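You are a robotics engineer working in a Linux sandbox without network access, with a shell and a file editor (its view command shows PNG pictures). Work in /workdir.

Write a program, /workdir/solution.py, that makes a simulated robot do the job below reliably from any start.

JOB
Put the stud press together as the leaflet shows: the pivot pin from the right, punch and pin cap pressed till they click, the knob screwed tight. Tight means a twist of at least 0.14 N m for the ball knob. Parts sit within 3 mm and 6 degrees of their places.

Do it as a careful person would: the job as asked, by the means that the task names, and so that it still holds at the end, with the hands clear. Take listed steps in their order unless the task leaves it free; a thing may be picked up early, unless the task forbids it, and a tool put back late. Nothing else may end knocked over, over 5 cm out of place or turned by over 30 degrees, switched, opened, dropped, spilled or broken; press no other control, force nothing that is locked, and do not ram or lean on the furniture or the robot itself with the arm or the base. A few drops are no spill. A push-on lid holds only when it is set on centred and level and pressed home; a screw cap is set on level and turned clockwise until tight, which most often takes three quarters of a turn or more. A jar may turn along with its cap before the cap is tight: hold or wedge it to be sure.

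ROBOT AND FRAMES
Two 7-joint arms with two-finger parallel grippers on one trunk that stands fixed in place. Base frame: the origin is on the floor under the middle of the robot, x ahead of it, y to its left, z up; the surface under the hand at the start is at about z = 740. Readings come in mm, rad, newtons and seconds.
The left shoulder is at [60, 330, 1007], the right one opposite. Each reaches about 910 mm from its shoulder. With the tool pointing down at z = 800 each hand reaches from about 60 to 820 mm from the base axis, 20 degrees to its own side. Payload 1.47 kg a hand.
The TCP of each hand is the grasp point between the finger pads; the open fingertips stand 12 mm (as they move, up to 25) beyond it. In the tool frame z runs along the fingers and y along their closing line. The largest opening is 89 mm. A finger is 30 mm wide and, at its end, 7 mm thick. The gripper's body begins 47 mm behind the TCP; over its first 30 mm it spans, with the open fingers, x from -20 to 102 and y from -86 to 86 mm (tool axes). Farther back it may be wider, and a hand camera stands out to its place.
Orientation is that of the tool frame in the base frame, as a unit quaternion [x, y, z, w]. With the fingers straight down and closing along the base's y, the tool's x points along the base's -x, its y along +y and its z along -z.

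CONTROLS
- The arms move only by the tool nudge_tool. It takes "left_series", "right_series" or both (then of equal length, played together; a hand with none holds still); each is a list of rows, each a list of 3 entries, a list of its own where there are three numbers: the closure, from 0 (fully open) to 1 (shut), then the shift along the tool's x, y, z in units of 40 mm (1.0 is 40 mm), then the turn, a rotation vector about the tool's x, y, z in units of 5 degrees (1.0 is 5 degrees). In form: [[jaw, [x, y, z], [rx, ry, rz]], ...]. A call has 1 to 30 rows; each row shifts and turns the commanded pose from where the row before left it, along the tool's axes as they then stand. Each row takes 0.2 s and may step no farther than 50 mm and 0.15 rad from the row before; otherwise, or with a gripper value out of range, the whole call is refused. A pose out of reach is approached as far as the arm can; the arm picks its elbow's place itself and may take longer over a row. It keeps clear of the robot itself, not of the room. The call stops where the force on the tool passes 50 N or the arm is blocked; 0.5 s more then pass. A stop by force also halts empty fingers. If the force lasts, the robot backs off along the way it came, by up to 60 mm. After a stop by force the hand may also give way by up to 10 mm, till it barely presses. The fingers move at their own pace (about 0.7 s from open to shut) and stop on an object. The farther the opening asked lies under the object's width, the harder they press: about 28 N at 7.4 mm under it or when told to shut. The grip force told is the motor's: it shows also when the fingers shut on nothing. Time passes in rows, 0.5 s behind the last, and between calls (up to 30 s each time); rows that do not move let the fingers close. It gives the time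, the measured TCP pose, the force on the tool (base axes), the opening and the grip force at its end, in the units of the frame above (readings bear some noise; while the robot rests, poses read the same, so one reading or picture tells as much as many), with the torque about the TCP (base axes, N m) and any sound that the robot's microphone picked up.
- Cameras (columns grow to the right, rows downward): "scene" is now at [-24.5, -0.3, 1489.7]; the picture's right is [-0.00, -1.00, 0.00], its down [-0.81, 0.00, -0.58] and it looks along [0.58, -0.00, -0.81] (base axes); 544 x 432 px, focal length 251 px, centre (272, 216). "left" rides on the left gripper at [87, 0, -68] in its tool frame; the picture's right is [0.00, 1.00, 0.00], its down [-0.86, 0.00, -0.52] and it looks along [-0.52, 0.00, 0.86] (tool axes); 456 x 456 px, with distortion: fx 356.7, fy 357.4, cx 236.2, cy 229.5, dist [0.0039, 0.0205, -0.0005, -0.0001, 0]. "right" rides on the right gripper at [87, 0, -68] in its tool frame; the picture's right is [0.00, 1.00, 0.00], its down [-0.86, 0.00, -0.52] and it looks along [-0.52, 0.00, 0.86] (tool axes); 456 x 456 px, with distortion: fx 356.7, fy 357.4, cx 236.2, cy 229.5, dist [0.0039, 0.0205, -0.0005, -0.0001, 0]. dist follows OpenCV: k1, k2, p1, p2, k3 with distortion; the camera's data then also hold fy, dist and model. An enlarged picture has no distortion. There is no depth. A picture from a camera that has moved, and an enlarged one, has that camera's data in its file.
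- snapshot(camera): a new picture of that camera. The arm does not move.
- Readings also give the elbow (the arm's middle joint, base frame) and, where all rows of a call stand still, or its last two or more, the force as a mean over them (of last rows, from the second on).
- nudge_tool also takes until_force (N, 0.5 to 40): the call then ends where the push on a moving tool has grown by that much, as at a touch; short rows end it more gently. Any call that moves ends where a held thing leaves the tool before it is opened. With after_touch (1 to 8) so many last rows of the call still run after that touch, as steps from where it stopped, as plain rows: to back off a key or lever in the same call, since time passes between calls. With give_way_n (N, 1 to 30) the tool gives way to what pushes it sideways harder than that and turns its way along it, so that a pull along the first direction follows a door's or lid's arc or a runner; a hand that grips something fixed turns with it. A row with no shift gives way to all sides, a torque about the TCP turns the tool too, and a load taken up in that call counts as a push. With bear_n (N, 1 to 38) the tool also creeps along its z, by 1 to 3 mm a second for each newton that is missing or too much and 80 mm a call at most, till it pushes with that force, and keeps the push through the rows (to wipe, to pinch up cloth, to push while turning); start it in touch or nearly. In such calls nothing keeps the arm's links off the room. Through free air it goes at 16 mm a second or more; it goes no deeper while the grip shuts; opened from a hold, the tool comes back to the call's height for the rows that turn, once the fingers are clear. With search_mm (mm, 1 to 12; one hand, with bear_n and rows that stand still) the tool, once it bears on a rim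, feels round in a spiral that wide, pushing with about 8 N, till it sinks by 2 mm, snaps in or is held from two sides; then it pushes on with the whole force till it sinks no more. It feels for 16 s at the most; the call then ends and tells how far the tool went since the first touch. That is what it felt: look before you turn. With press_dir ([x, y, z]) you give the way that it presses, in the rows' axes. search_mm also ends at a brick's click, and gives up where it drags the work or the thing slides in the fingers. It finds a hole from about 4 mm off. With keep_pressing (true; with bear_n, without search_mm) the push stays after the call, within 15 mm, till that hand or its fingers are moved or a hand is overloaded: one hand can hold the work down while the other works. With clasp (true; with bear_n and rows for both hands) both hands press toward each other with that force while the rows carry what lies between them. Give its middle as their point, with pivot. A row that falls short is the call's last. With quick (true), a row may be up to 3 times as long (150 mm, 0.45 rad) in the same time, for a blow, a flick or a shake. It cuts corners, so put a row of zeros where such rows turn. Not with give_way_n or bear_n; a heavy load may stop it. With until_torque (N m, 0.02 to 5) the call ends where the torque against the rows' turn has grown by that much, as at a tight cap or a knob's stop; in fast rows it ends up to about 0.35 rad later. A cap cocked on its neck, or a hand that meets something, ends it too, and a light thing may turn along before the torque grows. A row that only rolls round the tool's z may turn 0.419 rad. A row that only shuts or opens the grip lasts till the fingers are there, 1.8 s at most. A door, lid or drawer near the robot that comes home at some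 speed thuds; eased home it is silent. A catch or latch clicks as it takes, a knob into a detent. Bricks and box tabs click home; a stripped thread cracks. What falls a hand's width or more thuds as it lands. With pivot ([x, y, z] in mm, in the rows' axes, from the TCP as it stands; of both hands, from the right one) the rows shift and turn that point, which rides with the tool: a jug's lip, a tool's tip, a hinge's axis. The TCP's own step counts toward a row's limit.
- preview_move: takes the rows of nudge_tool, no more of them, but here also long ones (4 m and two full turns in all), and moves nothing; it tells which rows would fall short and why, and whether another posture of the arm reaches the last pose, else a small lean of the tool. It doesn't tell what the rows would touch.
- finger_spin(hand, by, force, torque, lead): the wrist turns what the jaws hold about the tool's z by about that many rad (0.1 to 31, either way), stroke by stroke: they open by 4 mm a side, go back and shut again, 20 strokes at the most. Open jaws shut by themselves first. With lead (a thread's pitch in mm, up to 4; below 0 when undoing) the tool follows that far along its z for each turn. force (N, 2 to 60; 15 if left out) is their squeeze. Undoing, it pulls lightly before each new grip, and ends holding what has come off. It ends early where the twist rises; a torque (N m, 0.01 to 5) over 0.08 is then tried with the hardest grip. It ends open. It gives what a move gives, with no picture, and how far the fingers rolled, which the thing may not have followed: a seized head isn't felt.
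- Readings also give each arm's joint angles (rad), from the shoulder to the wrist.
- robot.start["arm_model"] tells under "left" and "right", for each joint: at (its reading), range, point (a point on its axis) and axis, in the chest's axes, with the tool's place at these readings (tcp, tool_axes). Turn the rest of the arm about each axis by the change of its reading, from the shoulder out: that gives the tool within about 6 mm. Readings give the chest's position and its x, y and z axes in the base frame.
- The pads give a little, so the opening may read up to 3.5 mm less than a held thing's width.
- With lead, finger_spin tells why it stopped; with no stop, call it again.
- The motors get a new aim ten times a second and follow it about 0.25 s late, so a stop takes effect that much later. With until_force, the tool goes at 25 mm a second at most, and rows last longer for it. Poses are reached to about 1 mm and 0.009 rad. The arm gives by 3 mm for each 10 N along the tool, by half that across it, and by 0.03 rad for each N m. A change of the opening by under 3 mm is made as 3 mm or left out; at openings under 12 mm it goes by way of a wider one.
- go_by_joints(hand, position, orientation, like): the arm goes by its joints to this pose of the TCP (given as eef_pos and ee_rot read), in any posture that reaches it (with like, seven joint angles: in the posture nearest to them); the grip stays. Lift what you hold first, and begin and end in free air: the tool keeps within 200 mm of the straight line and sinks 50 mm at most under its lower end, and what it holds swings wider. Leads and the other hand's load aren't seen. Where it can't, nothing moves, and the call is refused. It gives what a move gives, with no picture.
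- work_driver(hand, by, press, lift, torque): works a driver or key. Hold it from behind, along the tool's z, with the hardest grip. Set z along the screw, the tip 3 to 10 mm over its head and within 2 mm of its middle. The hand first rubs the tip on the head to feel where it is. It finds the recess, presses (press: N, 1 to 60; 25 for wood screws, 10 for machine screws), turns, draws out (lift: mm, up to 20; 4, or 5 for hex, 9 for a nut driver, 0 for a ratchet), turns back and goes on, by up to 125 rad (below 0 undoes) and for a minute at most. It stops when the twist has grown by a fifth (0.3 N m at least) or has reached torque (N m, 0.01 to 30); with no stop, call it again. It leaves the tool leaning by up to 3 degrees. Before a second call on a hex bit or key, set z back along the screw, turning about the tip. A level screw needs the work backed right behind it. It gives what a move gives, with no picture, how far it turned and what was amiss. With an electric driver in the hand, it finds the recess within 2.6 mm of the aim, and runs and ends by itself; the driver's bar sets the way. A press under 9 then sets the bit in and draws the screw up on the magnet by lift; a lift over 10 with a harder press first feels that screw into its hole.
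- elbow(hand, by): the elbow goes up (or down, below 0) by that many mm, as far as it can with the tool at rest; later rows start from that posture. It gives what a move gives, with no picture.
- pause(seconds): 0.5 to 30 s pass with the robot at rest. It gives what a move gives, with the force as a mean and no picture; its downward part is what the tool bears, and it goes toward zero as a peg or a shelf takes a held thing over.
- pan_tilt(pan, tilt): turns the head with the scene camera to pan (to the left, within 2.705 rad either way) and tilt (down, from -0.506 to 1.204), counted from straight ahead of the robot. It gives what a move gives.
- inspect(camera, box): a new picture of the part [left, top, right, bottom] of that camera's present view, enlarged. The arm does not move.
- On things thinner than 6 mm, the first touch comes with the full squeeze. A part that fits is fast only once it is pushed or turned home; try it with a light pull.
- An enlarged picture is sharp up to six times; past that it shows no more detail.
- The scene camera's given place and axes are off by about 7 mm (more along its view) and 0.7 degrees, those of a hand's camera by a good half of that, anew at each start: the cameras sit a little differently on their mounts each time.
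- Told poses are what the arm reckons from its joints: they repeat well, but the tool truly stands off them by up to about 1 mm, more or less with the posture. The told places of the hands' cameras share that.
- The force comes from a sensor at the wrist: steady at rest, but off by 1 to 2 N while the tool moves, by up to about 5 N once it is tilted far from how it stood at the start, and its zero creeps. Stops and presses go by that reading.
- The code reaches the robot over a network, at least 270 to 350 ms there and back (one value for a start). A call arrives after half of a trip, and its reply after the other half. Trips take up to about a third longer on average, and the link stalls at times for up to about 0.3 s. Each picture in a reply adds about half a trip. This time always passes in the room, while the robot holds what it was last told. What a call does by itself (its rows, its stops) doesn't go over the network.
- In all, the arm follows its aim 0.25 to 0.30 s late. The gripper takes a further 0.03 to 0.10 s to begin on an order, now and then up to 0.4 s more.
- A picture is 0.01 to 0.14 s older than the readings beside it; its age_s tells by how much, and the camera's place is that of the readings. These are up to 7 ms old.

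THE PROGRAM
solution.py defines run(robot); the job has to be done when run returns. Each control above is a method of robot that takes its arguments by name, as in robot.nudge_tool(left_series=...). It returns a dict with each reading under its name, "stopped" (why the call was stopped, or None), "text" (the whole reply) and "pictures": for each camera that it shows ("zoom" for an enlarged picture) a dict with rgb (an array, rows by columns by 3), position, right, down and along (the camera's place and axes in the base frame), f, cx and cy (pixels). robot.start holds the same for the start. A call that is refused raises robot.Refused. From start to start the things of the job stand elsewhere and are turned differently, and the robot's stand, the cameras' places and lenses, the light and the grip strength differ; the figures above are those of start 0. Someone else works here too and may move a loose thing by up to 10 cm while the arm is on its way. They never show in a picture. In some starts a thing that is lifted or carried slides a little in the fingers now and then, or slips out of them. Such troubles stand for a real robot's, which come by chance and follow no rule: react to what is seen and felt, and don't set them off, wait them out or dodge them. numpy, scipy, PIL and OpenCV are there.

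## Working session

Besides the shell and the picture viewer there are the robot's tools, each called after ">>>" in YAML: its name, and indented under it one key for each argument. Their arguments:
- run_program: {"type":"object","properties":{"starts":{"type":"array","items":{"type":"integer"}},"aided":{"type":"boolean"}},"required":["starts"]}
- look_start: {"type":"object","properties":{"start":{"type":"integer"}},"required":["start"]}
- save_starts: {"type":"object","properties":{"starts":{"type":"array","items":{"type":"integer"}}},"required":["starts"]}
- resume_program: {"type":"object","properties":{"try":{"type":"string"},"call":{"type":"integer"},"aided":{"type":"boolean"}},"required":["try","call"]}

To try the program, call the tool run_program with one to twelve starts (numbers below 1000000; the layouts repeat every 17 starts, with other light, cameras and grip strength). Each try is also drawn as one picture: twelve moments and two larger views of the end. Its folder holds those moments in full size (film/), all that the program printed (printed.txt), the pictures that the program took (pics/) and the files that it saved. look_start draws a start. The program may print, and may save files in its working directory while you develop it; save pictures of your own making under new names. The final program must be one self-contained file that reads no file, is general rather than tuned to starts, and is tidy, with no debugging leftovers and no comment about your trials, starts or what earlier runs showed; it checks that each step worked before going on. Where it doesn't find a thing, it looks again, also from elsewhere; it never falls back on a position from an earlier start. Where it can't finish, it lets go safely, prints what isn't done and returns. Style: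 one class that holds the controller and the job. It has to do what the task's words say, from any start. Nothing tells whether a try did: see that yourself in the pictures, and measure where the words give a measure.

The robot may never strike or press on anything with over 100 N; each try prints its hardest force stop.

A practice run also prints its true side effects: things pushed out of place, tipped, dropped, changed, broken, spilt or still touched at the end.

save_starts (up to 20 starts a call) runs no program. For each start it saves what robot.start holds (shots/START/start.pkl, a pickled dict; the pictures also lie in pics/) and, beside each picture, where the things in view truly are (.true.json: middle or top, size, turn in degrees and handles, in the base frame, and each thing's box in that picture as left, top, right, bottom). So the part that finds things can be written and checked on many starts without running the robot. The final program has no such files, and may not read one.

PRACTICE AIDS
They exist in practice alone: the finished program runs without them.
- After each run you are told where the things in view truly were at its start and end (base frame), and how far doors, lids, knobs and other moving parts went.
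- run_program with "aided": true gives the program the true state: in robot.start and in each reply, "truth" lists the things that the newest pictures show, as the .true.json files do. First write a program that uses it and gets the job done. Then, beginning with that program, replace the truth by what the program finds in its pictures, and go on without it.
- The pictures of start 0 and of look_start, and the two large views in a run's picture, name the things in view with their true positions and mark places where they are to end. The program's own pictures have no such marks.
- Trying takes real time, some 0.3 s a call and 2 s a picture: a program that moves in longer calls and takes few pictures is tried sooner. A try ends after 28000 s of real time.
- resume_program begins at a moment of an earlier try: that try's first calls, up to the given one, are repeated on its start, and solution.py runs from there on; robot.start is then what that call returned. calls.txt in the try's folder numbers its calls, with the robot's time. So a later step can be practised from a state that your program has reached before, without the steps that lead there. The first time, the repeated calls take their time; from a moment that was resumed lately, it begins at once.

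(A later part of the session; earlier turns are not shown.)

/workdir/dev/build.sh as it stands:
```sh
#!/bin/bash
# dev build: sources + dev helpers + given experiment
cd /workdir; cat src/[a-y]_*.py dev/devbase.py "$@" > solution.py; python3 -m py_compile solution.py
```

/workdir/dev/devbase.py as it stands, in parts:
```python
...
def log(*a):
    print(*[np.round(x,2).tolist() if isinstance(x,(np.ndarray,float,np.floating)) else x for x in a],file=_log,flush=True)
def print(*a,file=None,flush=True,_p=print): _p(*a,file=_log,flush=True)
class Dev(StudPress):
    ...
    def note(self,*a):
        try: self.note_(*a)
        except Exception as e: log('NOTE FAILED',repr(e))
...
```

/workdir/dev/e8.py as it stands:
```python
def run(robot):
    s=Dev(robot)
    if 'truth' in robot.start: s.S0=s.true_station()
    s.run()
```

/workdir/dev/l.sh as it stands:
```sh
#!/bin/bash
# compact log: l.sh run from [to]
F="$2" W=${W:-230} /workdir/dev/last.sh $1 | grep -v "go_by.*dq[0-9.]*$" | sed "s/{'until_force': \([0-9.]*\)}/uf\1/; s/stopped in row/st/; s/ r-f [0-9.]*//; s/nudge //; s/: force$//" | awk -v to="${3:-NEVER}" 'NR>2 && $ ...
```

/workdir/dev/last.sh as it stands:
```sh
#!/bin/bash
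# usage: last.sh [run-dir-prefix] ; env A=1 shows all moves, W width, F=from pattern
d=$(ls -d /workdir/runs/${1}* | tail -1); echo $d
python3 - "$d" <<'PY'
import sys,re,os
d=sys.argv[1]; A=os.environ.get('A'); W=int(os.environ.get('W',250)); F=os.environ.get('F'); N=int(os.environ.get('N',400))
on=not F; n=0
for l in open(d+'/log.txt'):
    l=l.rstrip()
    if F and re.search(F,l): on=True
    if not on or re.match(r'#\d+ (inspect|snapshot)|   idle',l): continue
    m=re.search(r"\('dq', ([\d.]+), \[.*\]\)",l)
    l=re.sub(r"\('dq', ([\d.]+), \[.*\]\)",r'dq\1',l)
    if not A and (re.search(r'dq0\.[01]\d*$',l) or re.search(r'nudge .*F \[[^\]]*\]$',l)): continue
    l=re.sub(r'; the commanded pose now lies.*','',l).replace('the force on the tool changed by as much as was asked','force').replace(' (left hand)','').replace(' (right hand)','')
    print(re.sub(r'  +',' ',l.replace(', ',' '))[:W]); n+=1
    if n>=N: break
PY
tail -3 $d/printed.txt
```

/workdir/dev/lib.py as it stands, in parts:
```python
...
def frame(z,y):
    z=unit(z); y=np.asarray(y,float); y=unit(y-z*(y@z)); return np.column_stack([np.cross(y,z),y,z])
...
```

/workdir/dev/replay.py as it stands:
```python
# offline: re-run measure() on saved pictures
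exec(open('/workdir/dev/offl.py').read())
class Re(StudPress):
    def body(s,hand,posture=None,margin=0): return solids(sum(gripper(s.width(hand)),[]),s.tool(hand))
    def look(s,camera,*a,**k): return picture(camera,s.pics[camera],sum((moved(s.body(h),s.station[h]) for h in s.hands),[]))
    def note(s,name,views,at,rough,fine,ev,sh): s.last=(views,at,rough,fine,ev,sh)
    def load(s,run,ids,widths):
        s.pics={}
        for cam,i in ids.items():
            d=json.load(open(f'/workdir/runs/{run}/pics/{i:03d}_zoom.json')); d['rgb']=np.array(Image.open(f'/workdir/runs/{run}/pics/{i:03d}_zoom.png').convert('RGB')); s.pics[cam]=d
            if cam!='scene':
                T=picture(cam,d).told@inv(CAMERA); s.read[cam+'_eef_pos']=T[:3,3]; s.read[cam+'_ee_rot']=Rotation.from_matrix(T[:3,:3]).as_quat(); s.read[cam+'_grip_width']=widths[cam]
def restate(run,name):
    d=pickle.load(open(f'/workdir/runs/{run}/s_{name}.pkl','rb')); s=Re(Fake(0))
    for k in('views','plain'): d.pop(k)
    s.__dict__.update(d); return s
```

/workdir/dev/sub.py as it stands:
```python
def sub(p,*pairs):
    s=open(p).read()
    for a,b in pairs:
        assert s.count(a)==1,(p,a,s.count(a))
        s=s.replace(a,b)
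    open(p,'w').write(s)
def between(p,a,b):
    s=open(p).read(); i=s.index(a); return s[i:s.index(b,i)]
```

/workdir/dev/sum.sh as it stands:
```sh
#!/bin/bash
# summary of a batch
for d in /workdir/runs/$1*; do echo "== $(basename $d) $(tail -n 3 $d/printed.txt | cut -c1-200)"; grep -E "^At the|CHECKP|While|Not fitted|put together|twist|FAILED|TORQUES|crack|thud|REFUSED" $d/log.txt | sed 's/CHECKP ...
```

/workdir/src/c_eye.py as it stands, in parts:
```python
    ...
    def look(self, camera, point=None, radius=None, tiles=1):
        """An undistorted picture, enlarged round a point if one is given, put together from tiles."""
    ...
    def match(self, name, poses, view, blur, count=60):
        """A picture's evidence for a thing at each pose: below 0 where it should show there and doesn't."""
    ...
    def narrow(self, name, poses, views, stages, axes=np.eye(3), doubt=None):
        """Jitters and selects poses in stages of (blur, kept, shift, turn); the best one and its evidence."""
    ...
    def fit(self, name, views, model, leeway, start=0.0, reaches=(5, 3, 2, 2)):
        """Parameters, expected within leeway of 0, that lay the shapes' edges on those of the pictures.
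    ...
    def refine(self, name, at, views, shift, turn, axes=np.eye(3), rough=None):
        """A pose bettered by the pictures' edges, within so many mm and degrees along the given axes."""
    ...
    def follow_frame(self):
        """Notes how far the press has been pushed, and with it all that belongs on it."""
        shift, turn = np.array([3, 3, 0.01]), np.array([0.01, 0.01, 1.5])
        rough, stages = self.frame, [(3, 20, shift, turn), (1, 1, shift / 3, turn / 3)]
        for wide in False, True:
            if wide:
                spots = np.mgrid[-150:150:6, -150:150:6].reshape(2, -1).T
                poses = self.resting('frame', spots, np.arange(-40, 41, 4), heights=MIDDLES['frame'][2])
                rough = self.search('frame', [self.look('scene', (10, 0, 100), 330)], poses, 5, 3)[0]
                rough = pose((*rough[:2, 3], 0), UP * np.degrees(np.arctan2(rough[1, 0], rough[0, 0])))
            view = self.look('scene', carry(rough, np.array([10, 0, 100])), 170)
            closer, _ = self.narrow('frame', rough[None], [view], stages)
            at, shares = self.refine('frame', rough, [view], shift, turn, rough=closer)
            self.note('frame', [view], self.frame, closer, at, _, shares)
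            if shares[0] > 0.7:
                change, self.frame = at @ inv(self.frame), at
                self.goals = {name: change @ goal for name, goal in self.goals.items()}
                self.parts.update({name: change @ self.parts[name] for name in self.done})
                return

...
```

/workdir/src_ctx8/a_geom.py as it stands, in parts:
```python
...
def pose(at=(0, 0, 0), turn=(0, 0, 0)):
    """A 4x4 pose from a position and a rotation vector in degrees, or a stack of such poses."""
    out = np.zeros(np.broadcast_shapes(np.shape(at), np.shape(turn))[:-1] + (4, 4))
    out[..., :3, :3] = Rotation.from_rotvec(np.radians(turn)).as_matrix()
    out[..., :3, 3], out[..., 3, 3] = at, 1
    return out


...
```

```bash
cd /workdir && grep -n "inspect\|M3[0-1] frame\|M30 " runs/041_start58/log.txt | awk '/inspect/{n++} /M30/{print n, $0}' | cut -c1-100; ls runs/041_start58/pics | head -8; cat > /tmp/t2.py <<'E'
import json,glob
exec(open('/workdir/dev/replay.py').read())
run='041_start58'
s=restate(run,'punch')
n=0
for l in open(f'/workdir/runs/{run}/log.txt'):
    n+=' inspect ' in l
    if 'M30 frame' in l: break
f=sorted(glob.glob(f'/workdir/runs/{run}/pics/*_zoom.json'))[n-1]; print(f)
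s.load(run,{'scene':int(f.split('/')[-1][:3])},{})
for off,yaw in (((0,0,0),0),((8,-6,0),2),((15,10,0),-4),((60,-70,0),15)):
    good=s.frame.copy(); ch=pose(off,(0,0,yaw)); s.frame=ch@s.frame; s.parts.update({k:ch@s.parts[k] for k in s.done})
    t=time.time(); s.follow_frame(); print(off,s.frame[:3,3],s.frame[1,0],s.last[-1],time.time()-t)
E
OMP_NUM_THREADS=1 timeout 500 python3 /tmp/t2.py
```

```text
78 314:  M30 frame s at [0.4, -4.5, -0.0] ax [-0.0, 0.0, 1.0] d [0.0, -0.0, -0.0] 0.0 r-f 0.4 ev [0.
000_left.json
000_left.png
000_right.json
000_right.png
000_scene.json
000_scene.png
006_zoom.json
006_zoom.png
/workdir/runs/041_start58/pics/316_zoom.json
(0, 0, 0) [ 0.26 -4.43 -0.  ] 0.02274593069452812 [0.95] 0.2196512222290039
(8, -6, 0) [ 4.77 -4.4  -0.  ] 0.023971562353021614 [0.83] 0.2102985382080078
(15, 10, 0) [ 0.56 -4.43 -0.  ] 0.02284912863659617 [0.91] 0.9704527854919434
(60, -70, 0) [ 0.53 -4.42 -0.  ] 0.022725572918819867 [0.89] 0.7741227149963379
```

```bash
cd /workdir && python3 - <<'E'
exec(open('/workdir/dev/sub.py').read())
sub('/workdir/src/c_eye.py',
("""        rough, stages = self.frame, [(3, 20, shift, turn), (1, 1, shift / 3, turn / 3)]
""","""        stages = [(blur, kept, shift * size, turn * size)
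                  for blur, kept, size in ((5, 60, 3), (3, 30, 1.2), (1.5, 10, 0.5), (1, 1, 0.2))]
        rough = self.frame
"""),
("""            closer, _ = self.narrow('frame', rough[None], [view], stages)
            at, shares = self.refine('frame', rough, [view], shift, turn, rough=closer)
            self.note('frame', [view], self.frame, closer, at, _, shares)
            if shares[0] > 0.7:""","""            rough, _ = self.narrow('frame', rough[None], [view], stages)
            at, shares = self.refine('frame', rough, [view], shift, turn)
            self.note('frame', [view], self.frame, rough, at, _, shares)
            if shares[0] > 0.75:"""))
s=open('/tmp/t2.py').read()
s=s.replace("for off,yaw in (((0,0,0),0),((8,-6,0),2),((15,10,0),-4),((60,-70,0),15)):","rg=np.random.default_rng(0)\nfor off,yaw in [((rg.normal(0,k),rg.normal(0,k),0),rg.normal(0,k/4)) for k in (0,0,0,3,3,6,6,6,10,10,10,15,15,20,30,50)]:").replace("print(off,","print(np.round(off),")
open('/tmp/t2.py','w').write(s)
E
OMP_NUM_THREADS=1 timeout 500 python3 /tmp/t2.py
```

```text
/workdir/runs/041_start58/pics/316_zoom.json
[0. 0. 0.] [ 0.34 -4.39 -0.01] 0.02315173303743145 [0.94] 0.2807934284210205
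[0. 0. 0.] [ 0.37 -4.39 -0.  ] 0.0231532697975297 [0.93] 0.2540924549102783
[0. 0. 0.] [ 0.36 -4.39 -0.01] 0.023102514179484616 [0.93] 0.25531888008117676
[-4. -2.  0.] [ 0.35 -4.4  -0.  ] 0.02282752013769847 [0.93] 0.25125741958618164
[-7. -1.  0.] [-7.05 -4.52 -0.01] 0.022298850817842063 [0.83] 0.2490832805633545
[-4. -3.  0.] [-6.57 -4.57 -0.01] 0.022046454365067268 [0.81] 0.26346755027770996
[2. 6. 0.] [ 0.46 -4.51  0.  ] 0.021794697918297995 [0.91] 0.24861574172973633
[ 8. -4.  0.] [ 0.54 -4.45 -0.03] 0.02254621027197378 [0.92] 0.24698925018310547
[9. 1. 0.] [ 0.45 -4.45 -0.04] 0.0226290649808406 [0.93] 0.25324463844299316
[-9. -5.  0.] [-6.67 -4.57 -0.04] 0.021968541823533194 [0.82] 0.2464735507965088
[-10.  -2.   0.] [-7.74 -4.48 -0.06] 0.023171408288906657 [0.82] 0.2627389430999756
[8. 3. 0.] [ 0.58 -4.35 -0.06] 0.023582186554345463 [0.92] 0.24666643142700195
[-10.  -2.   0.] [-7.15 -4.43 -0.08] 0.023655179651112846 [0.83] 0.2558867931365967
[ 30. -25.   0.] [ 1.05 -4.29 -0.08] 0.024282372811791034 [0.89] 0.25453734397888184
[40. 23.  0.] [ 0.38 -4.4  -0.01] 0.023222670012238322 [0.87] 1.018157720565796
[-16.  73.   0.] [ 0.51 -4.41 -0.03] 0.022820254307188655 [0.89] 0.813873291015625
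```

```bash
cd /workdir && cat > /tmp/t3.py <<'E'
exec(open('/tmp/t2.py').read().split("rg=np")[0])
good=s.frame.copy()
for off in (0,-7):
    ch=pose((off,0,0)); s.frame=ch@good; P=dict(s.parts); s.parts.update({k:ch@s.parts[k] for k in s.done})
    v=s.look('scene')
    for blur in (5,3,1.5,1):
      for cnt in (60,200):
        print(off,blur,cnt,s.match('frame',pose(np.outer(range(-12,13,2),(1,0,0)))@good,v,blur,cnt))
    s.parts=P
E
OMP_NUM_THREADS=1 timeout 500 python3 /tmp/t3.py
```

```text
/workdir/runs/041_start58/pics/316_zoom.json
0 5 60 [0.16 0.18 0.22 0.24 0.25 0.25 0.26 0.23 0.22 0.22 0.19 0.17 0.14]
0 5 200 [0.21 0.24 0.25 0.27 0.29 0.28 0.3  0.29 0.29 0.28 0.26 0.24 0.21]
0 3 60 [0.14 0.17 0.2  0.21 0.22 0.22 0.24 0.21 0.21 0.2  0.18 0.15 0.13]
0 3 200 [0.18 0.2  0.2  0.22 0.24 0.25 0.28 0.28 0.27 0.25 0.23 0.2  0.18]
0 1.5 60 [0.14 0.18 0.2  0.19 0.19 0.2  0.22 0.2  0.2  0.19 0.17 0.16 0.13]
0 1.5 200 [0.17 0.19 0.19 0.19 0.21 0.23 0.27 0.26 0.24 0.22 0.21 0.19 0.17]
0 1 60 [0.14 0.18 0.2  0.17 0.16 0.2  0.22 0.18 0.18 0.19 0.17 0.17 0.14]
0 1 200 [0.16 0.19 0.17 0.17 0.18 0.21 0.26 0.23 0.21 0.2  0.2  0.19 0.17]
-7 5 60 [0.18 0.2  0.23 0.24 0.24 0.22 0.23 0.21 0.18 0.18 0.15 0.14 0.14]
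-7 5 200 [0.2  0.22 0.24 0.24 0.25 0.26 0.28 0.27 0.24 0.25 0.24 0.23 0.21]
-7 3 60 [0.16 0.19 0.21 0.21 0.21 0.2  0.22 0.2  0.18 0.17 0.15 0.14 0.15]
-7 3 200 [0.16 0.18 0.19 0.19 0.21 0.24 0.27 0.27 0.24 0.23 0.22 0.2  0.18]
-7 1.5 60 [0.16 0.2  0.21 0.19 0.18 0.19 0.21 0.18 0.17 0.17 0.15 0.14 0.15]
-7 1.5 200 [0.16 0.17 0.18 0.17 0.19 0.22 0.26 0.25 0.22 0.2  0.2  0.19 0.18]
-7 1 60 [0.16 0.19 0.2  0.17 0.16 0.18 0.21 0.17 0.17 0.18 0.16 0.16 0.15]
-7 1 200 [0.15 0.17 0.17 0.16 0.17 0.21 0.25 0.23 0.2  0.19 0.19 0.19 0.18]
```

```bash
cd /workdir && python3 - <<'E'
exec(open('/workdir/dev/sub.py').read())
sub('/workdir/src/c_eye.py',
("""        shift, turn = np.array([3, 3, 0.01]), np.array([0.01, 0.01, 1.5])
        stages = [(blur, kept, shift * size, turn * size)
                  for blur, kept, size in ((5, 60, 3), (3, 30, 1.2), (1.5, 10, 0.5), (1, 1, 0.2))]
        rough = self.frame
""","""        rough, shift, turn = self.frame, np.array([3, 3, 0.001]), np.array([0.001, 0.001, 1.5])
"""),
("""            rough, _ = self.narrow('frame', rough[None], [view], stages)
            at, shares = self.refine('frame', rough, [view], shift, turn)
""","""            rough, _ = self.narrow('frame', rough[None], [view], [(3, 20, shift, turn), (1, 1, shift / 3, turn / 3)])
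            at, shares = max((self.refine('frame', pose((x, 0, 0)) @ rough, [view], shift, turn)
                              for x in (0, -4, 4, -8, 8)), key=lambda fit: fit[1][0])
"""))
E
OMP_NUM_THREADS=1 timeout 500 python3 /tmp/t2.py
```

```text
/workdir/runs/041_start58/pics/316_zoom.json
[0. 0. 0.] [ 0.07 -4.43 -0.  ] 0.02274724571237163 [0.94] 0.3350849151611328
[0. 0. 0.] [ 0.22 -4.43 -0.  ] 0.022686498647069387 [0.95] 0.3197917938232422
[0. 0. 0.] [ 0.19 -4.43 -0.  ] 0.022740089179241828 [0.94] 0.3146474361419678
[-4. -2.  0.] [ 0.39 -4.41  0.  ] 0.022790829225270863 [0.93] 0.32790327072143555
[-7. -1.  0.] [ 0.21 -4.43  0.  ] 0.022870947113684124 [0.94] 0.32856011390686035
[-4. -3.  0.] [ 0.42 -4.41  0.  ] 0.02260511729950974 [0.93] 0.3319253921508789
[2. 6. 0.] [ 0.24 -4.44  0.  ] 0.02258030731871403 [0.93] 0.3317399024963379
[ 8. -4.  0.] [ 0.48 -4.42  0.  ] 0.022784797323854165 [0.93] 0.33969736099243164
[9. 1. 0.] [ 0.26 -4.43  0.  ] 0.022779444789243392 [0.93] 0.32262682914733887
[-9. -5.  0.] [ 0.15 -4.42  0.  ] 0.022687063985909188 [0.92] 0.33468174934387207
[-10.  -2.   0.] [ 0.17 -4.43  0.  ] 0.02265993561076872 [0.93] 0.3239140510559082
[8. 3. 0.] [ 0.4  -4.43  0.  ] 0.022572523269938242 [0.93] 0.32861804962158203
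[-10.  -2.   0.] [ 0.19 -4.43  0.  ] 0.022682961481164342 [0.93] 0.3419210910797119
[ 30. -25.   0.] [ 0.74 -4.42  0.  ] 0.02263417741856191 [0.89] 1.1761066913604736
[40. 23.  0.] [ 0.75 -4.39 -0.  ] 0.023183216696729913 [0.88] 0.9894380569458008
[-16.  73.   0.] [ 0.52 -4.42  0.  ] 0.022518867886463626 [0.89] 1.0017273426055908
```

```bash
cd /workdir && dev/build.sh dev/e8.py && OMP_NUM_THREADS=1 timeout 550 python3 dev/kinsim.py 6 12
```

```text
6 die:l0:3 spring:l1:3 ram:l1r0:5 punch:r1l5r0l0:11 lever:l0r0:5 cap:l0:6 knob:l0:3 255 36
12 die:l0:3 spring:l1:4 ram:r2l0:5 punch:r1l5r0l0:11 lever:l0r0:5 cap:l0:5 knob:l0:3 257 36
```

>>> run_program:
  starts: [57,59,61,62,63]
  aided: true

```text
start 57: the program ran to its end; ended at 1010 s after 499 calls; force stops 0; side effects: none; picture: runs/042_start57/film.png
truly, at the start (base frame, mm): cup die middle [450.0, -235.0, 791.0], turned -90.0 degrees; return spring middle [383.0, 151.0, 762.0], turned -77.0 degrees; press ram middle [570.0, 56.0, 797.0], turned 127.0 degrees; press lever middle [477.0, -155.0, 765.0], turned -90.0 degrees; pivot pin middle [560.0, -235.0, 777.0], turned 90.0 degrees; stud punch middle [505.0, -235.0, 792.0], turned -90.0 degrees; pin cap middle [440.0, 188.0, 756.0], turned 152.0 degrees; ball knob middle [465.0, 120.0, 768.0], turned 110.0 degrees; press frame middle [480.0, -40.0, 857.0], turned -90.0 degrees; press board middle [475.0, -40.0, 765.0], turned -90.0 degrees; yellow t-shirt middle [410.0, -427.0, 766.0], its own corners (two of the hem, then the upper outer ends) [[466.0, -382.0, 760.0], [464.0, -414.0, 745.0], [407.0, -399.0, 745.0], [464.0, -531.0, 745.0]], the middle of its top edge [376.0, -443.0, 748.0], 23% lying open; folded teal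 t-shirt middle [485.0, 336.0, 770.0], turned -89.0 degrees; shirt tray middle [520.0, -435.0, 760.0], turned -90.0 degrees; folded teal t-shirt middle [491.0, 342.0, 750.0], turned -91.0 degrees; red t-shirt middle [636.0, -427.0, 767.0], its own corners (two of the hem, then the upper outer ends) [[725.0, -408.0, 746.0], [654.0, -349.0, 759.0], [580.0, -340.0, 755.0], [671.0, -529.0, 745.0]], the middle of its top edge [528.0, -395.0, 758.0], 24% lying open
truly, at the end (base frame, mm): return spring middle [469.0, -42.0, 920.0], turned -98.0 degrees; press ram middle [469.0, -42.0, 895.0], turned 64.0 degrees; press lever middle [423.0, -42.0, 958.0], turned -90.0 degrees; pin cap middle [507.0, -19.0, 954.0], turned -180.0 degrees; ball knob middle [341.0, -42.0, 980.0], turned 53.0 degrees; yellow t-shirt middle [410.0, -427.0, 766.0], its own corners (two of the hem, then the upper outer ends) [[466.0, -382.0, 760.0], [464.0, -414.0, 745.0], [407.0, -399.0, 745.0], [464.0, -531.0, 745.0]], the middle of its top edge [376.0, -443.0, 748.0], 23% lying open; folded teal t-shirt middle [485.0, 336.0, 770.0], turned -89.0 degrees; folded teal t-shirt middle [491.0, 342.0, 750.0], turned -91.0 degrees; shirt tray middle [520.0, -435.0, 760.0], turned -90.0 degrees

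start 59: the program ran to its end; ended at 1154 s after 558 calls; force stops 0; side effects: none; picture: runs/042_start59/film.png
truly, at the start (base frame, mm): cup die middle [400.0, -185.0, 791.0], turned -90.0 degrees; return spring middle [534.0, 112.0, 762.0], turned -76.0 degrees; press ram middle [233.0, 60.0, 751.0], turned 114.0 degrees; press lever middle [345.0, -120.0, 765.0], turned -99.0 degrees; pivot pin middle [510.0, -185.0, 777.0], turned 90.0 degrees; stud punch middle [455.0, -185.0, 792.0], turned -90.0 degrees; pin cap middle [434.0, 246.0, 756.0], turned 65.0 degrees; ball knob middle [313.0, 158.0, 768.0], turned 165.0 degrees; press frame middle [430.0, 10.0, 857.0], turned -90.0 degrees; press board middle [425.0, 10.0, 765.0], turned -90.0 degrees; folded teal t-shirt middle [435.0, 386.0, 770.0], turned -89.0 degrees; folded teal t-shirt middle [441.0, 391.0, 750.0], turned -91.0 degrees; yellow t-shirt middle [360.0, -377.0, 766.0], its own corners (two of the hem, then the upper outer ends) [[416.0, -332.0, 760.0], [413.0, -364.0, 745.0], [357.0, -349.0, 745.0], [414.0, -481.0, 745.0]], the middle of its top edge [326.0, -393.0, 748.0], 23% lying open
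truly, at the end (base frame, mm): return spring middle [420.0, 8.0, 920.0], turned 11.0 degrees; press ram middle [420.0, 9.0, 895.0], turned -80.0 degrees; press lever middle [375.0, 8.0, 958.0], turned -90.0 degrees; pivot pin middle [458.0, 7.0, 954.0], turned 1.0 degrees; pin cap middle [458.0, 31.0, 954.0], turned -179.0 degrees; ball knob middle [292.0, 7.0, 980.0], turned 159.0 degrees; yellow t-shirt middle [360.0, -377.0, 766.0], its own corners (two of the hem, then the upper outer ends) [[416.0, -332.0, 760.0], [413.0, -364.0, 745.0], [357.0, -349.0, 745.0], [414.0, -481.0, 745.0]], the middle of its top edge [326.0, -393.0, 748.0], 23% lying open; folded teal t-shirt middle [435.0, 386.0, 770.0], turned -89.0 degrees; folded teal t-shirt middle [441.0, 391.0, 750.0], turned -91.0 degrees; shirt tray middle [470.0, -385.0, 760.0], turned -90.0 degrees; address label middle [533.0, -635.0, 815.0], turned -90.0 degrees; red t-shirt middle [585.0, -378.0, 767.0], its own corners (two of the hem, then the upper outer ends) [[674.0, -358.0, 746.0], [604.0, -299.0, 759.0], [530.0, -290.0, 755.0], [620.0, -479.0, 745.0]], the middle of its top edge [478.0, -345.0, 758.0], 24% lying open

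start 61: the program ran to its end; ended at 1003 s after 474 calls; force stops 0; side effects: none; picture: runs/042_start61/film.png
truly, at the start (base frame, mm): cup die middle [450.0, -185.0, 791.0], turned -90.0 degrees; return spring middle [502.0, 187.0, 762.0], turned 178.0 degrees; press ram middle [385.0, 115.0, 797.0], turned 103.0 degrees; press lever middle [477.0, -105.0, 765.0], turned -90.0 degrees; pivot pin middle [560.0, -185.0, 777.0], turned 90.0 degrees; stud punch middle [505.0, -185.0, 792.0], turned -90.0 degrees; pin cap middle [458.0, 190.0, 756.0], turned -12.0 degrees; ball knob middle [468.0, 122.0, 768.0], turned 131.0 degrees; press frame middle [480.0, 10.0, 857.0], turned -90.0 degrees; yellow t-shirt middle [410.0, -377.0, 766.0], its own corners (two of the hem, then the upper outer ends) [[466.0, -332.0, 760.0], [464.0, -364.0, 745.0], [407.0, -349.0, 745.0], [464.0, -481.0, 745.0]], the middle of its top edge [376.0, -393.0, 748.0], 23% lying open; folded teal t-shirt middle [485.0, 386.0, 770.0], turned -89.0 degrees; press board middle [475.0, 10.0, 765.0], turned -90.0 degrees; folded teal t-shirt middle [491.0, 392.0, 750.0], turned -91.0 degrees; shirt tray middle [520.0, -385.0, 760.0], turned -90.0 degrees; red t-shirt middle [636.0, -377.0, 767.0], its own corners (two of the hem, then the upper outer ends) [[725.0, -358.0, 746.0], [654.0, -299.0, 759.0], [580.0, -290.0, 755.0], [671.0, -479.0, 745.0]], the middle of its top edge [528.0, -345.0, 758.0], 24% lying open; stud press leaflet middle [776.0, 308.0, 873.0], turned -87.0 degrees
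truly, at the end (base frame, mm): return spring middle [470.0, 8.0, 920.0], turned 56.0 degrees; press ram middle [470.0, 9.0, 895.0], turned 48.0 degrees; press lever middle [424.0, 9.0, 958.0], turned -90.0 degrees; pivot pin middle [508.0, 8.0, 954.0], turned 0.0 degrees; pin cap middle [507.0, 32.0, 954.0], turned 0.0 degrees; ball knob middle [342.0, 8.0, 980.0], turned 105.0 degrees; yellow t-shirt middle [410.0, -377.0, 766.0], its own corners (two of the hem, then the upper outer ends) [[466.0, -332.0, 760.0], [464.0, -364.0, 745.0], [407.0, -349.0, 745.0], [464.0, -481.0, 745.0]], the middle of its top edge [376.0, -393.0, 748.0], 23% lying open; folded teal t-shirt middle [485.0, 386.0, 770.0], turned -89.0 degrees; folded teal t-shirt middle [491.0, 392.0, 750.0], turned -91.0 degrees; shirt tray middle [520.0, -385.0, 760.0], turned -90.0 degrees; address label middle [583.0, -635.0, 815.0], turned -90.0 degrees

start 62: the program ran to its end; ended at 1180 s after 562 calls; force stops 0; side effects: none; picture: runs/042_start62/film.png
truly, at the start (base frame, mm): cup die middle [450.0, -235.0, 791.0], turned -90.0 degrees; return spring middle [396.0, 107.0, 762.0], turned -112.0 degrees; press ram middle [675.0, 34.0, 752.0], turned 90.0 degrees; press lever middle [477.0, -155.0, 765.0], turned -90.0 degrees; pivot pin middle [560.0, -235.0, 777.0], turned 90.0 degrees; stud punch middle [505.0, -235.0, 792.0], turned -90.0 degrees; pin cap middle [448.0, 197.0, 756.0], turned -180.0 degrees; ball knob middle [342.0, 114.0, 768.0], turned -85.0 degrees; press frame middle [480.0, -40.0, 857.0], turned -90.0 degrees; yellow t-shirt middle [410.0, -427.0, 766.0], its own corners (two of the hem, then the upper outer ends) [[466.0,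 -382.0, 760.0], [464.0, -414.0, 745.0], [407.0, -399.0, 745.0], [464.0, -531.0, 745.0]], the middle of its top edge [376.0, -443.0, 748.0], 23% lying open; press board middle [475.0, -40.0, 765.0], turned -90.0 degrees; shirt tray middle [520.0, -435.0, 760.0], turned -90.0 degrees; red t-shirt middle [636.0, -427.0, 767.0], its own corners (two of the hem, then the upper outer ends) [[725.0, -408.0, 746.0], [654.0, -349.0, 759.0], [580.0, -340.0, 755.0], [671.0, -529.0, 745.0]], the middle of its top edge [528.0, -395.0, 758.0], 24% lying open; folded teal t-shirt middle [485.0, 336.0, 770.0], turned -89.0 degrees
truly, at the end (base frame, mm): return spring middle [470.0, -40.0, 920.0], turned -127.0 degrees; press ram middle [470.0, -40.0, 895.0], turned -146.0 degrees; press lever middle [409.0, -37.0, 862.0], turned -91.0 degrees; pivot pin middle [508.0, -41.0, 953.0], turned 0.0 degrees; pin cap middle [448.0, 197.0, 756.0], turned -180.0 degrees; ball knob middle [342.0, 114.0, 768.0], turned -85.0 degrees; yellow t-shirt middle [410.0, -427.0, 766.0], its own corners (two of the hem, then the upper outer ends) [[466.0, -382.0, 760.0], [464.0, -414.0, 745.0], [407.0, -399.0, 745.0], [464.0, -531.0, 745.0]], the middle of its top edge [376.0, -443.0, 748.0], 23% lying open; shirt tray middle [520.0, -435.0, 760.0], turned -90.0 degrees; folded teal t-shirt middle [485.0, 336.0, 770.0], turned -89.0 degrees; folded teal t-shirt middle [491.0, 342.0, 750.0], turned -91.0 degrees

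start 63: the program ran to its end; ended at 1191 s after 540 calls; force stops 0; side effects: none; picture: runs/042_start63/film.png
truly, at the start (base frame, mm): cup die middle [450.0, -235.0, 791.0], turned -90.0 degrees; return spring middle [341.0, 114.0, 762.0], turned -120.0 degrees; press ram middle [263.0, 30.0, 750.0], turned -98.0 degrees; press lever middle [487.0, -152.0, 765.0], turned 92.0 degrees; pivot pin middle [560.0, -235.0, 777.0], turned 90.0 degrees; stud punch middle [505.0, -235.0, 792.0], turned -90.0 degrees; pin cap middle [392.0, 202.0, 756.0], turned 130.0 degrees; ball knob middle [458.0, 113.0, 768.0], turned 95.0 degrees; press frame middle [480.0, -40.0, 857.0], turned -90.0 degrees; press board middle [475.0, -40.0, 765.0], turned -90.0 degrees; yellow t-shirt middle [410.0, -427.0, 766.0], its own corners (two of the hem, then the upper outer ends) [[466.0, -382.0, 760.0], [464.0, -414.0, 745.0], [407.0, -399.0, 745.0], [464.0, -531.0, 745.0]], the middle of its top edge [376.0, -443.0, 748.0], 23% lying open; folded teal t-shirt middle [485.0, 336.0, 770.0], turned -89.0 degrees; shirt tray middle [520.0, -435.0, 760.0], turned -90.0 degrees; folded teal t-shirt middle [491.0, 342.0, 750.0], turned -91.0 degrees; red t-shirt middle [636.0, -427.0, 767.0], its own corners (two of the hem, then the upper outer ends) [[725.0, -408.0, 746.0], [654.0, -349.0, 759.0], [580.0, -340.0, 755.0], [671.0, -529.0, 745.0]], the middle of its top edge [528.0, -395.0, 758.0], 24% lying open
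truly, at the end (base frame, mm): return spring middle [471.0, -42.0, 920.0], turned -121.0 degrees; press ram middle [470.0, -41.0, 895.0], turned -55.0 degrees; press lever middle [425.0, -42.0, 958.0], turned -90.0 degrees; pivot pin middle [509.0, -43.0, 954.0], turned 0.0 degrees; pin cap middle [509.0, -18.0, 954.0], turned 0.0 degrees; ball knob middle [343.0, -42.0, 980.0], turned 65.0 degrees; yellow t-shirt middle [410.0, -427.0, 766.0], its own corners (two of the hem, then the upper outer ends) [[466.0, -382.0, 760.0], [464.0, -414.0, 745.0], [407.0, -399.0, 745.0], [464.0, -531.0, 745.0]], the middle of its top edge [376.0, -443.0, 748.0], 23% lying open; folded teal t-shirt middle [485.0, 336.0, 770.0], turned -89.0 degrees; folded teal t-shirt middle [491.0, 342.0, 750.0], turned -91.0 degrees; shirt tray middle [520.0, -435.0, 760.0], turned -90.0 degrees
truly, parts that move: brown mailer left inner wall turns from 90 (shut) to 0 (open) degrees: 0 at the start, 0 to 0 on the way, 0 at the end; brown mailer left wall top turns from 90 (shut) to 0 (open) degrees: 0 at the start, 0 to 0 on the way, 0 at the end
```

```bash
cd /workdir; dev/sum.sh 042 | sed 's/twist [0-9.]* [0-9.]*;\(twist\)/\1/g'; A=1 W=190 dev/l.sh 042_start62 "CHECKPOINT punch" "At the lever" | grep -v "^#[0-9]* t[0-9]* go_by" | cut -c1-190 | sed 's/ t[0-9]* / /' | head -70
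```

```text
== 042_start57 
die@84;spring@117;ram@166;punch@238;lever@338;cap@390;At the knob: the knob is no longer where it was.;#485 spin: the twist at the wrist rose to the torque asked for;twist 0.22 33.7;knob@495;The stud press is put together.; MB  686
== 042_start59 
die@86;At the spring: the left hand met something on its way to the spring.;spring@179;ram@229;punch@299;lever@425;cap@477;#517 spin: the twist at the wrist rose to the torque asked for;twist 0.0 33.5;twist 0.0 33.5;twist 0.0 33.5;twist 0.0 33.5;twist 0.0 33.5;twist 0.0 33.5;twist 0.0 33.5;twist 0.0 33.5;twist 0.01 33.5;twist 0.01 33.5;twist 0.0 33.5;twist 0.0 33.5;#546 spin: the twist at the wrist rose to the torque asked for;twist 0.21000000000000002 33.2;knob@557;The stud press is put together.; MB  701
== 042_start61 
die@85;spring@126;#141REF;#142REF;ram@176;punch@250;lever@367;cap@417;#460 spin: the twist at the wrist rose to the torque asked for;twist 0.17 32.8;twist 0.23 32.8;knob@471;The stud press is put together.; MB  649
== 042_start62 
die@92;spring@128;ram@179;punch@250;At the lever: the pin slipped out.;At the lever: the lever isn't in its place.;At the lever: the left arm can't get to its place.;At the lever: no hand can take the lever.;At the lever: the left arm can't get to its place.;At the lever: no hand can take the lever.;Not fitted: lever, pin, cap, knob.; MB  660
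== 042_start63 
die@82;spring@117;At the ram: the ram slipped out.;ram@223;punch@297;At the lever: the pin slipped out.;lever@437;cap@487;#529 spin: the twist at the wrist rose to the torque asked for;twist 0.25 33.5;knob@539;The stud press is put together.; MB  737
/workdir/runs/042_start62
CHECKPOINT punch 250 726 cpu 139 MB 660
 M29 frame s at [-0.6 -0.0 -0.0] ax [0.0 0.0 1.0] d [-0.8 0.1 0.0] 0.0 ev [0.37] sh [0.92] ('true' [9.0 0.0 108.0] 0)
#259 l [-124.8 461.5 374.7] w 23.9 F [-0.3 0.0 -0.3]
 M30 lever l at [89.4 -114.9 10.1] ax [0.001 -0.0 -1.0] d [-0.5 -0.0 0.1] 0.0 ev [0.52] sh [0.9] ('true' [7.0 -115.0 16.0] 0)
#264 l [15.0 -114.6 63.1] w 23.9 F [-0.2 0.5 0.1]
#265 l [14.4 -114.8 26.8] w 23.9 F [0.1 0.2 0.1] uf7
#266 l [14.1 -114.9 27.0] w 12.2 F [-0.0 -0.1 0.4]
#267 l [13.1 -114.7 81.2] w 12.2 F [-0.0 0.2 -1.6]
#270 l [-37.9 -0.5 272.0] w 12.2 F [-0.3 0.0 -1.4]
 M31 lever srl at [37.6 1.4 255.1] ax [-0.002 -0.009 -1.0] d [0.4 1.5 0.4] 0.8 ev [0.05 0.25 0.16] sh [0.64 0.68 0.92] ('true' [-46.0 1.0 261.0] 0)
#278 l [-38.6 -1.1 251.5] w 12.2 F [-0.0 0.1 -1.4]
 M32 lever srl at [36.9 0.3 234.8] ax [0.003 0.005 -1.0] d [0.0 -0.4 -0.3] 0.4 ev [0.08 0.25 0.16] sh [0.66 0.77 0.91] ('true' [-46.0 0.0 240.0] 1)
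#282 l [-38.5 -0.9 251.9] w 12.2 F [-0.1 0.1 -1.5]
#283 l [-71.8 -1.5 251.3] w 12.2 F [-0.4 0.2 -1.3]
#284 l [-70.9 -1.5 224.7] w 12.2 F [-0.2 0.1 -1.5]
 M33 lever srl at [4.9 0.4 208.3] ax [0.001 0.002 -1.0] d [0.3 0.5 0.5] 0.2 ev [0.13 0.23 0.09] sh [0.75 0.73 0.93] ('true' [-79.0 0.0 214.0] 0)
#288 l [-38.4 -1.6 225.0] w 12.2 F [-0.2 0.1 -1.5] uf2.5
 M34 lever srl at [37.4 0.2 207.9] ax [-0.0 0.001 -1.0] d [0.0 -0.2 -0.6] 0.2 ev [0.11 0.09 0.17] sh [0.71 0.75 0.89] ('true' [-46.0 0.0 214.0] 0)
#292 l [-38.0 -1.5 222.3] w 12.2 F [-0.2 0.2 -1.3]
#293 r [-5.0 -149.3 297.6] w 31.9 F [0.3 1.5 1.3]
 M35 pin r at [89.8 -194.8 41.2] ax [-0.001 0.005 -1.0] d [-0.2 0.2 0.0] 0.3 ev [0.49] sh [0.83] ('true' [90.0 -195.0 28.0] 180)
#296 r [90.0 -195.1 102.7] w 31.9 F [0.4 0.2 0.5]
#297 r [89.7 -194.9 68.6] w 31.9 F [0.2 0.5 2.4] uf7
#298 r [89.8 -195.2 69.3] w 19.8 F [-0.6 0.0 4.7]
#299 r [89.7 -195.3 124.8] w 0.0 F [0.3 0.0 0.4] st 3: the held thing left the tool; the commanded pose is now the measured one
```

```bash
cd /workdir && A=1 W=200 dev/l.sh 042_start62 "pin slipped out" | grep -v "^#[0-9]* t[0-9]* go_by" | cut -c1-200 | sed 's/ t[0-9]* / /; s/ w \([0-9.]*\) / w\1 /' | awk '/M[0-9]|At the|uf/' | head -90
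```

```text
At the lever: the pin slipped out.
#301 r [89.4 -195.4 169.5] w12.2 F [0.1 0.1 0.3] uf12
#302 l [-37.1 -0.9 261.7] w12.2 F [-0.4 0.2 -1.5] uf8
 M36 frame s at [-0.4 -0.1 -0.0] ax [0.0 0.0 1.0] d [0.2 -0.0 0.0] 0.0 ev [0.37] sh [0.92] ('true' [9.0 0.0 108.0] 0)
 M37 pin at [0.0 0.0 0.0] ax [0.0 0.0 1.0] d [0.0 0.0 0.0] 0.0 ev [0.0] sh ('true' [90.0 -195.0 28.0] 180)
 M38 pin srr at [89.9 -195.5 40.8] ax [0.034 -0.011 -0.999] d [0.0 0.0 0.0] 0.0 ev [0.25 0.2 0.67] sh ('true' [90.0 -195.0 28.0] 180)
 M39 lever srl at [36.0 -0.4 258.9] ax [0.051 -0.002 -0.999] d [-1.3 0.1 -0.2] 3.0 ev [0.06 0.08 0.11] sh [0.67 0.28 0.59] ('true' [-47.0 0.0 250.0] 10)
 M40 lever srl at [36.9 0.2 235.4] ax [0.003 -0.001 -1.0] d [-0.1 0.2 0.5] 0.1 ev [0.05 0.08 0.06] sh [0.62 0.58 0.55] ('true' [-47.0 0.0 230.0] 8)
 M41 lever srl at [4.3 1.0 208.0] ax [0.001 -0.002 -1.0] d [-0.2 0.2 -0.2] 0.1 ev [0.07 0.04 0.09] sh [0.68 0.32 0.56] ('true' [-79.0 0.0 203.0] 8)
#355 l [-48.7 -1.3 225.7] w12.2 F [0.1 -0.6 -0.8] uf2.5 st 16
#357 l [-50.4 -2.1 225.7] w12.2 F [-0.2 0.3 0.6] uf2.5 st 3
#359 l [-46.2 -2.3 226.1] w12.2 F [-0.8 0.9 2.2] uf2.5 st 5
#361 l [-47.1 -2.3 225.5] w12.2 F [-0.8 0.6 0.7] uf2.5 st 3
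#363 l [-47.6 -2.2 225.3] w12.2 F [0.0 0.4 2.1] uf2.5 st 3
#365 l [-47.8 -1.4 225.5] w12.2 F [0.1 -0.0 2.6] uf2.5 st 3
#367 l [-48.2 -1.6 224.9] w12.2 F [-0.5 0.1 0.7] uf2.5 st 2
#369 l [-39.7 -1.6 226.2] w12.2 F [0.3 -0.3 2.2] uf2.5 st 8
 M42 lever srl at [33.5 0.4 209.6] ax [0.011 0.001 -1.0] d [-0.4 0.1 -0.6] 0.6 ev [0.08 -0.02 0.06] sh [0.66 0.26 0.62] ('true' [-50.0 0.0 204.0] 8)
 M43 pin r at [90.1 -194.9 41.2] ax [0.031 -0.004 -1.0] d [-0.2 0.3 0.0] 0.6 ev [0.43] sh [0.76] ('true' [90.0 -195.0 28.0] 180)
#378 r [89.1 -195.2 69.1] w32.3 F [-1.4 0.2 4.2] uf7
 M44 pin srl at [37.2 -64.1 204.2] ax [-0.002 1.0 0.025] d [0.2 0.2 -0.6] 1.4 ev [0.0 0.49 0.08] sh [0.05 0.74 0.7] ('true' [38.0 -50.0 204.0] 89)
 M45 pin srl at [36.7 -60.8 205.5] ax [-0.001 1.0 0.007] d [-0.1 0.2 -0.1] 0.3 ev [0.0 0.44 0.12] sh [0.0 0.74 0.74] ('true' [37.0 -47.0 205.0] 90)
#392 r [37.4 -72.6 206.7] w20.1 F [-0.6 2.7 -0.3] uf2.5 st 13
#395 r [37.1 -62.5 206.0] w20.1 F [0.3 2.2 -0.0] uf2.5 st 11
#398 r [37.7 -41.7 205.8] w20.1 F [0.0 2.7 -0.1] uf2.5 st 18
 M46 pin srl at [37.3 -14.6 204.6] ax [0.008 1.0 0.022] d [0.0 0.0 -0.2] 1.3 ev [0.0 0.23 0.22] sh [0.3 0.88 0.67] ('true' [38.0 -1.0 204.0] 90)
 M47 lever srl at [36.4 4.8 205.6] ax [0.004 -0.011 -1.0] d [-0.8 0.2 0.4] 0.7 ev [-0.04 -0.08 -0.08] sh [0.3 0.16 0.29] ('true' [-61.0 3.0 113.0] 69)
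 M48 frame s at [0.3 -0.0 -0.0] ax [-0.0 0.0 1.0] d [0.7 0.0 0.0] 0.0 ev [0.29] sh [0.93] ('true' [10.0 0.0 108.0] 0)
 M49 lever srl at [37.8 1.0 206.5] ax [0.016 0.019 -1.0] d [0.5 0.4 0.3] 1.4 ev [-0.04 -0.08 -0.0] sh [0.28 0.28 0.0] ('true' [-61.0 3.0 113.0] 69)
At the lever: the lever isn't in its place.
#422 r [-69.7 -37.8 329.2] w31.5 F [-0.4 0.1 0.6] uf12
#423 l [-124.5 460.7 419.2] w24.3 F [-0.4 0.1 -0.1] uf12
 M50 frame s at [0.1 -0.1 0.0] ax [-0.0 -0.0 1.0] d [-0.1 -0.0 0.0] 0.0 ev [0.32] sh [0.88] ('true' [10.0 0.0 108.0] 0)
 M51 lever at [0.0 0.0 0.0] ax [0.0 0.0 1.0] d [0.0 0.0 0.0] 0.0 ev [0.0] sh ('true' [-61.0 3.0 113.0] 69)
 M52 lever sllrr at [284.0 201.5 0.0] ax [-0.965 -0.26 0.016] d [0.0 0.0 0.0] 0.0 ev [0.07 0.1 -0.0 0.07 -0.0] sh ('true' [-61.0 3.0 113.0] 69)
 M53 lever sllrrl at [319.3 72.6 -0.9] ax [-0.968 -0.249 -0.01] d [0.0 0.0 0.0] 0.0 ev [0.11 0.11 -0.0 0.06 -0.0 0.09] sh ('true' [-61.0 3.0 113.0] 69)
 M54 lever sllrrll at [285.7 202.2 -1.4] ax [-0.968 -0.252 -0.023] d [0.0 0.0 0.0] 0.0 ev [0.09 0.11 -0.0 0.06 -0.0 0.13 0.12] sh ('true' [-61.0 3.0 113.0] 69)
 M55 lever sllrrlll at [286.2 201.3 -2.1] ax [-0.968 -0.251 -0.008] d [0.0 0.0 0.0] 0.0 ev [0.08 0.1 -0.0 0.06 -0.0 0.13 0.11 0.07] sh ('true' [-61.0 3.0 113.0] 69)
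At the lever: the left arm can't get to its place.
#481 l [-125.2 461.2 419.9] w24.3 F [-0.4 0.0 -0.3] uf12
#482 r [-127.3 -383.3 420.6] w31.5 F [0.6 0.4 0.4] uf12
 M56 frame s at [0.1 0.0 0.0] ax [0.0 -0.0 1.0] d [-0.0 0.1 0.0] 0.0 ev [0.32] sh [0.9] ('true' [10.0 0.0 108.0] 0)
 M57 lever sllrrllls at [283.7 211.7 -0.7] ax [-0.97 -0.243 0.026] d [0.0 0.0 0.0] 0.0 ev [0.06 0.1 -0.0 0.05 -0.0 0.12 0.11 0.07 0.07] sh ('true' [-61.0 3.0 113.0] 69)
 M58 lever sllrrlllsl at [328.6 34.4 -0.7] ax [-0.969 -0.246 -0.022] d [0.0 0.0 0.0] 0.0 ev [0.1 0.1 -0.0 0.06 -0.0 0.11 0.11 0.08 0.09 0.12] sh ('true' [-61.0 3.0 113.0] 69)
At the lever: no hand can take the lever.
#489 l [-125.3 461.5 419.6] w24.3 F [-0.5 0.0 -0.5] uf12
#490 r [-127.4 -383.2 465.6] w31.5 F [0.8 0.3 0.1] uf12
 M59 frame s at [0.1 0.1 0.0] ax [-0.0 0.0 1.0] d [0.0 0.0 -0.0] 0.0 ev [0.32] sh [0.89] ('true' [10.0 0.0 108.0] 0)
 M60 lever at [0.0 0.0 0.0] ax [0.0 0.0 1.0] d [0.0 0.0 0.0] 0.0 ev [0.0] sh ('true' [-61.0 3.0 113.0] 69)
 M61 lever sllrr at [280.3 225.2 -1.5] ax [-0.973 -0.23 -0.026] d [0.0 0.0 0.0] 0.0 ev [0.11 0.13 -0.0 0.07 -0.0] sh ('true' [-61.0 3.0 113.0] 69)
 M62 lever sllrrl at [325.1 48.2 -0.2] ax [-0.969 -0.246 -0.015] d [0.0 0.0 0.0] 0.0 ev [0.1 0.11 -0.0 0.06 -0.0 0.12] sh ('true' [-61.0 3.0 113.0] 69)
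 M63 lever sllrrll at [317.9 74.3 -0.5] ax [-0.971 -0.237 -0.028] d [0.0 0.0 0.0] 0.0 ev [0.08 0.13 -0.0 0.06 -0.0 0.12 0.06] sh ('true' [-61.0 3.0 113.0] 69)
 M64 lever sllrrlll at [318.5 74.5 -2.4] ax [-0.969 -0.247 0.014] d [0.0 0.0 0.0] 0.0 ev [0.06 0.1 -0.0 0.06 -0.0 0.12 0.06 0.11] sh ('true' [-61.0 3.0 113.0] 69)
At the lever: the left arm can't get to its place.
#552 l [-124.9 461.4 419.7] w24.3 F [-0.4 0.0 -0.2] uf12
#553 r [-127.3 -383.1 420.5] w31.5 F [0.8 0.5 0.3] uf12
 M65 frame s at [0.2 0.0 0.0] ax [-0.0 0.0 1.0] d [0.0 -0.0 -0.0] 0.0 ev [0.35] sh [0.89] ('true' [10.0 0.0 108.0] 0)
 M66 lever sllrrllls at [282.7 216.7 -1.3] ax [-0.97 -0.243 -0.007] d [0.0 0.0 0.0] 0.0 ev [0.1 0.12 -0.0 0.05 -0.0 0.12 0.07 0.08 0.1] sh ('true' [-61.0 3.0 113.0] 69)
 M67 lever sllrrlllsl at [279.3 229.0 -1.0] ax [-0.969 -0.246 -0.026] d [0.0 0.0 0.0] 0.0 ev [0.1 0.12 -0.0 0.05 -0.0 0.12 0.07 0.11 0.11 0.11] sh ('true' [-61.0 3.0 113.0] 69)
At the lever: no hand can take the lever.
#560 l [-125.2 461.0 419.4] w24.3 F [-0.5 -0.1 -0.1] uf12
#561 r [-127.7 -383.5 465.3] w31.5 F [0.7 0.3 0.2] uf12
```

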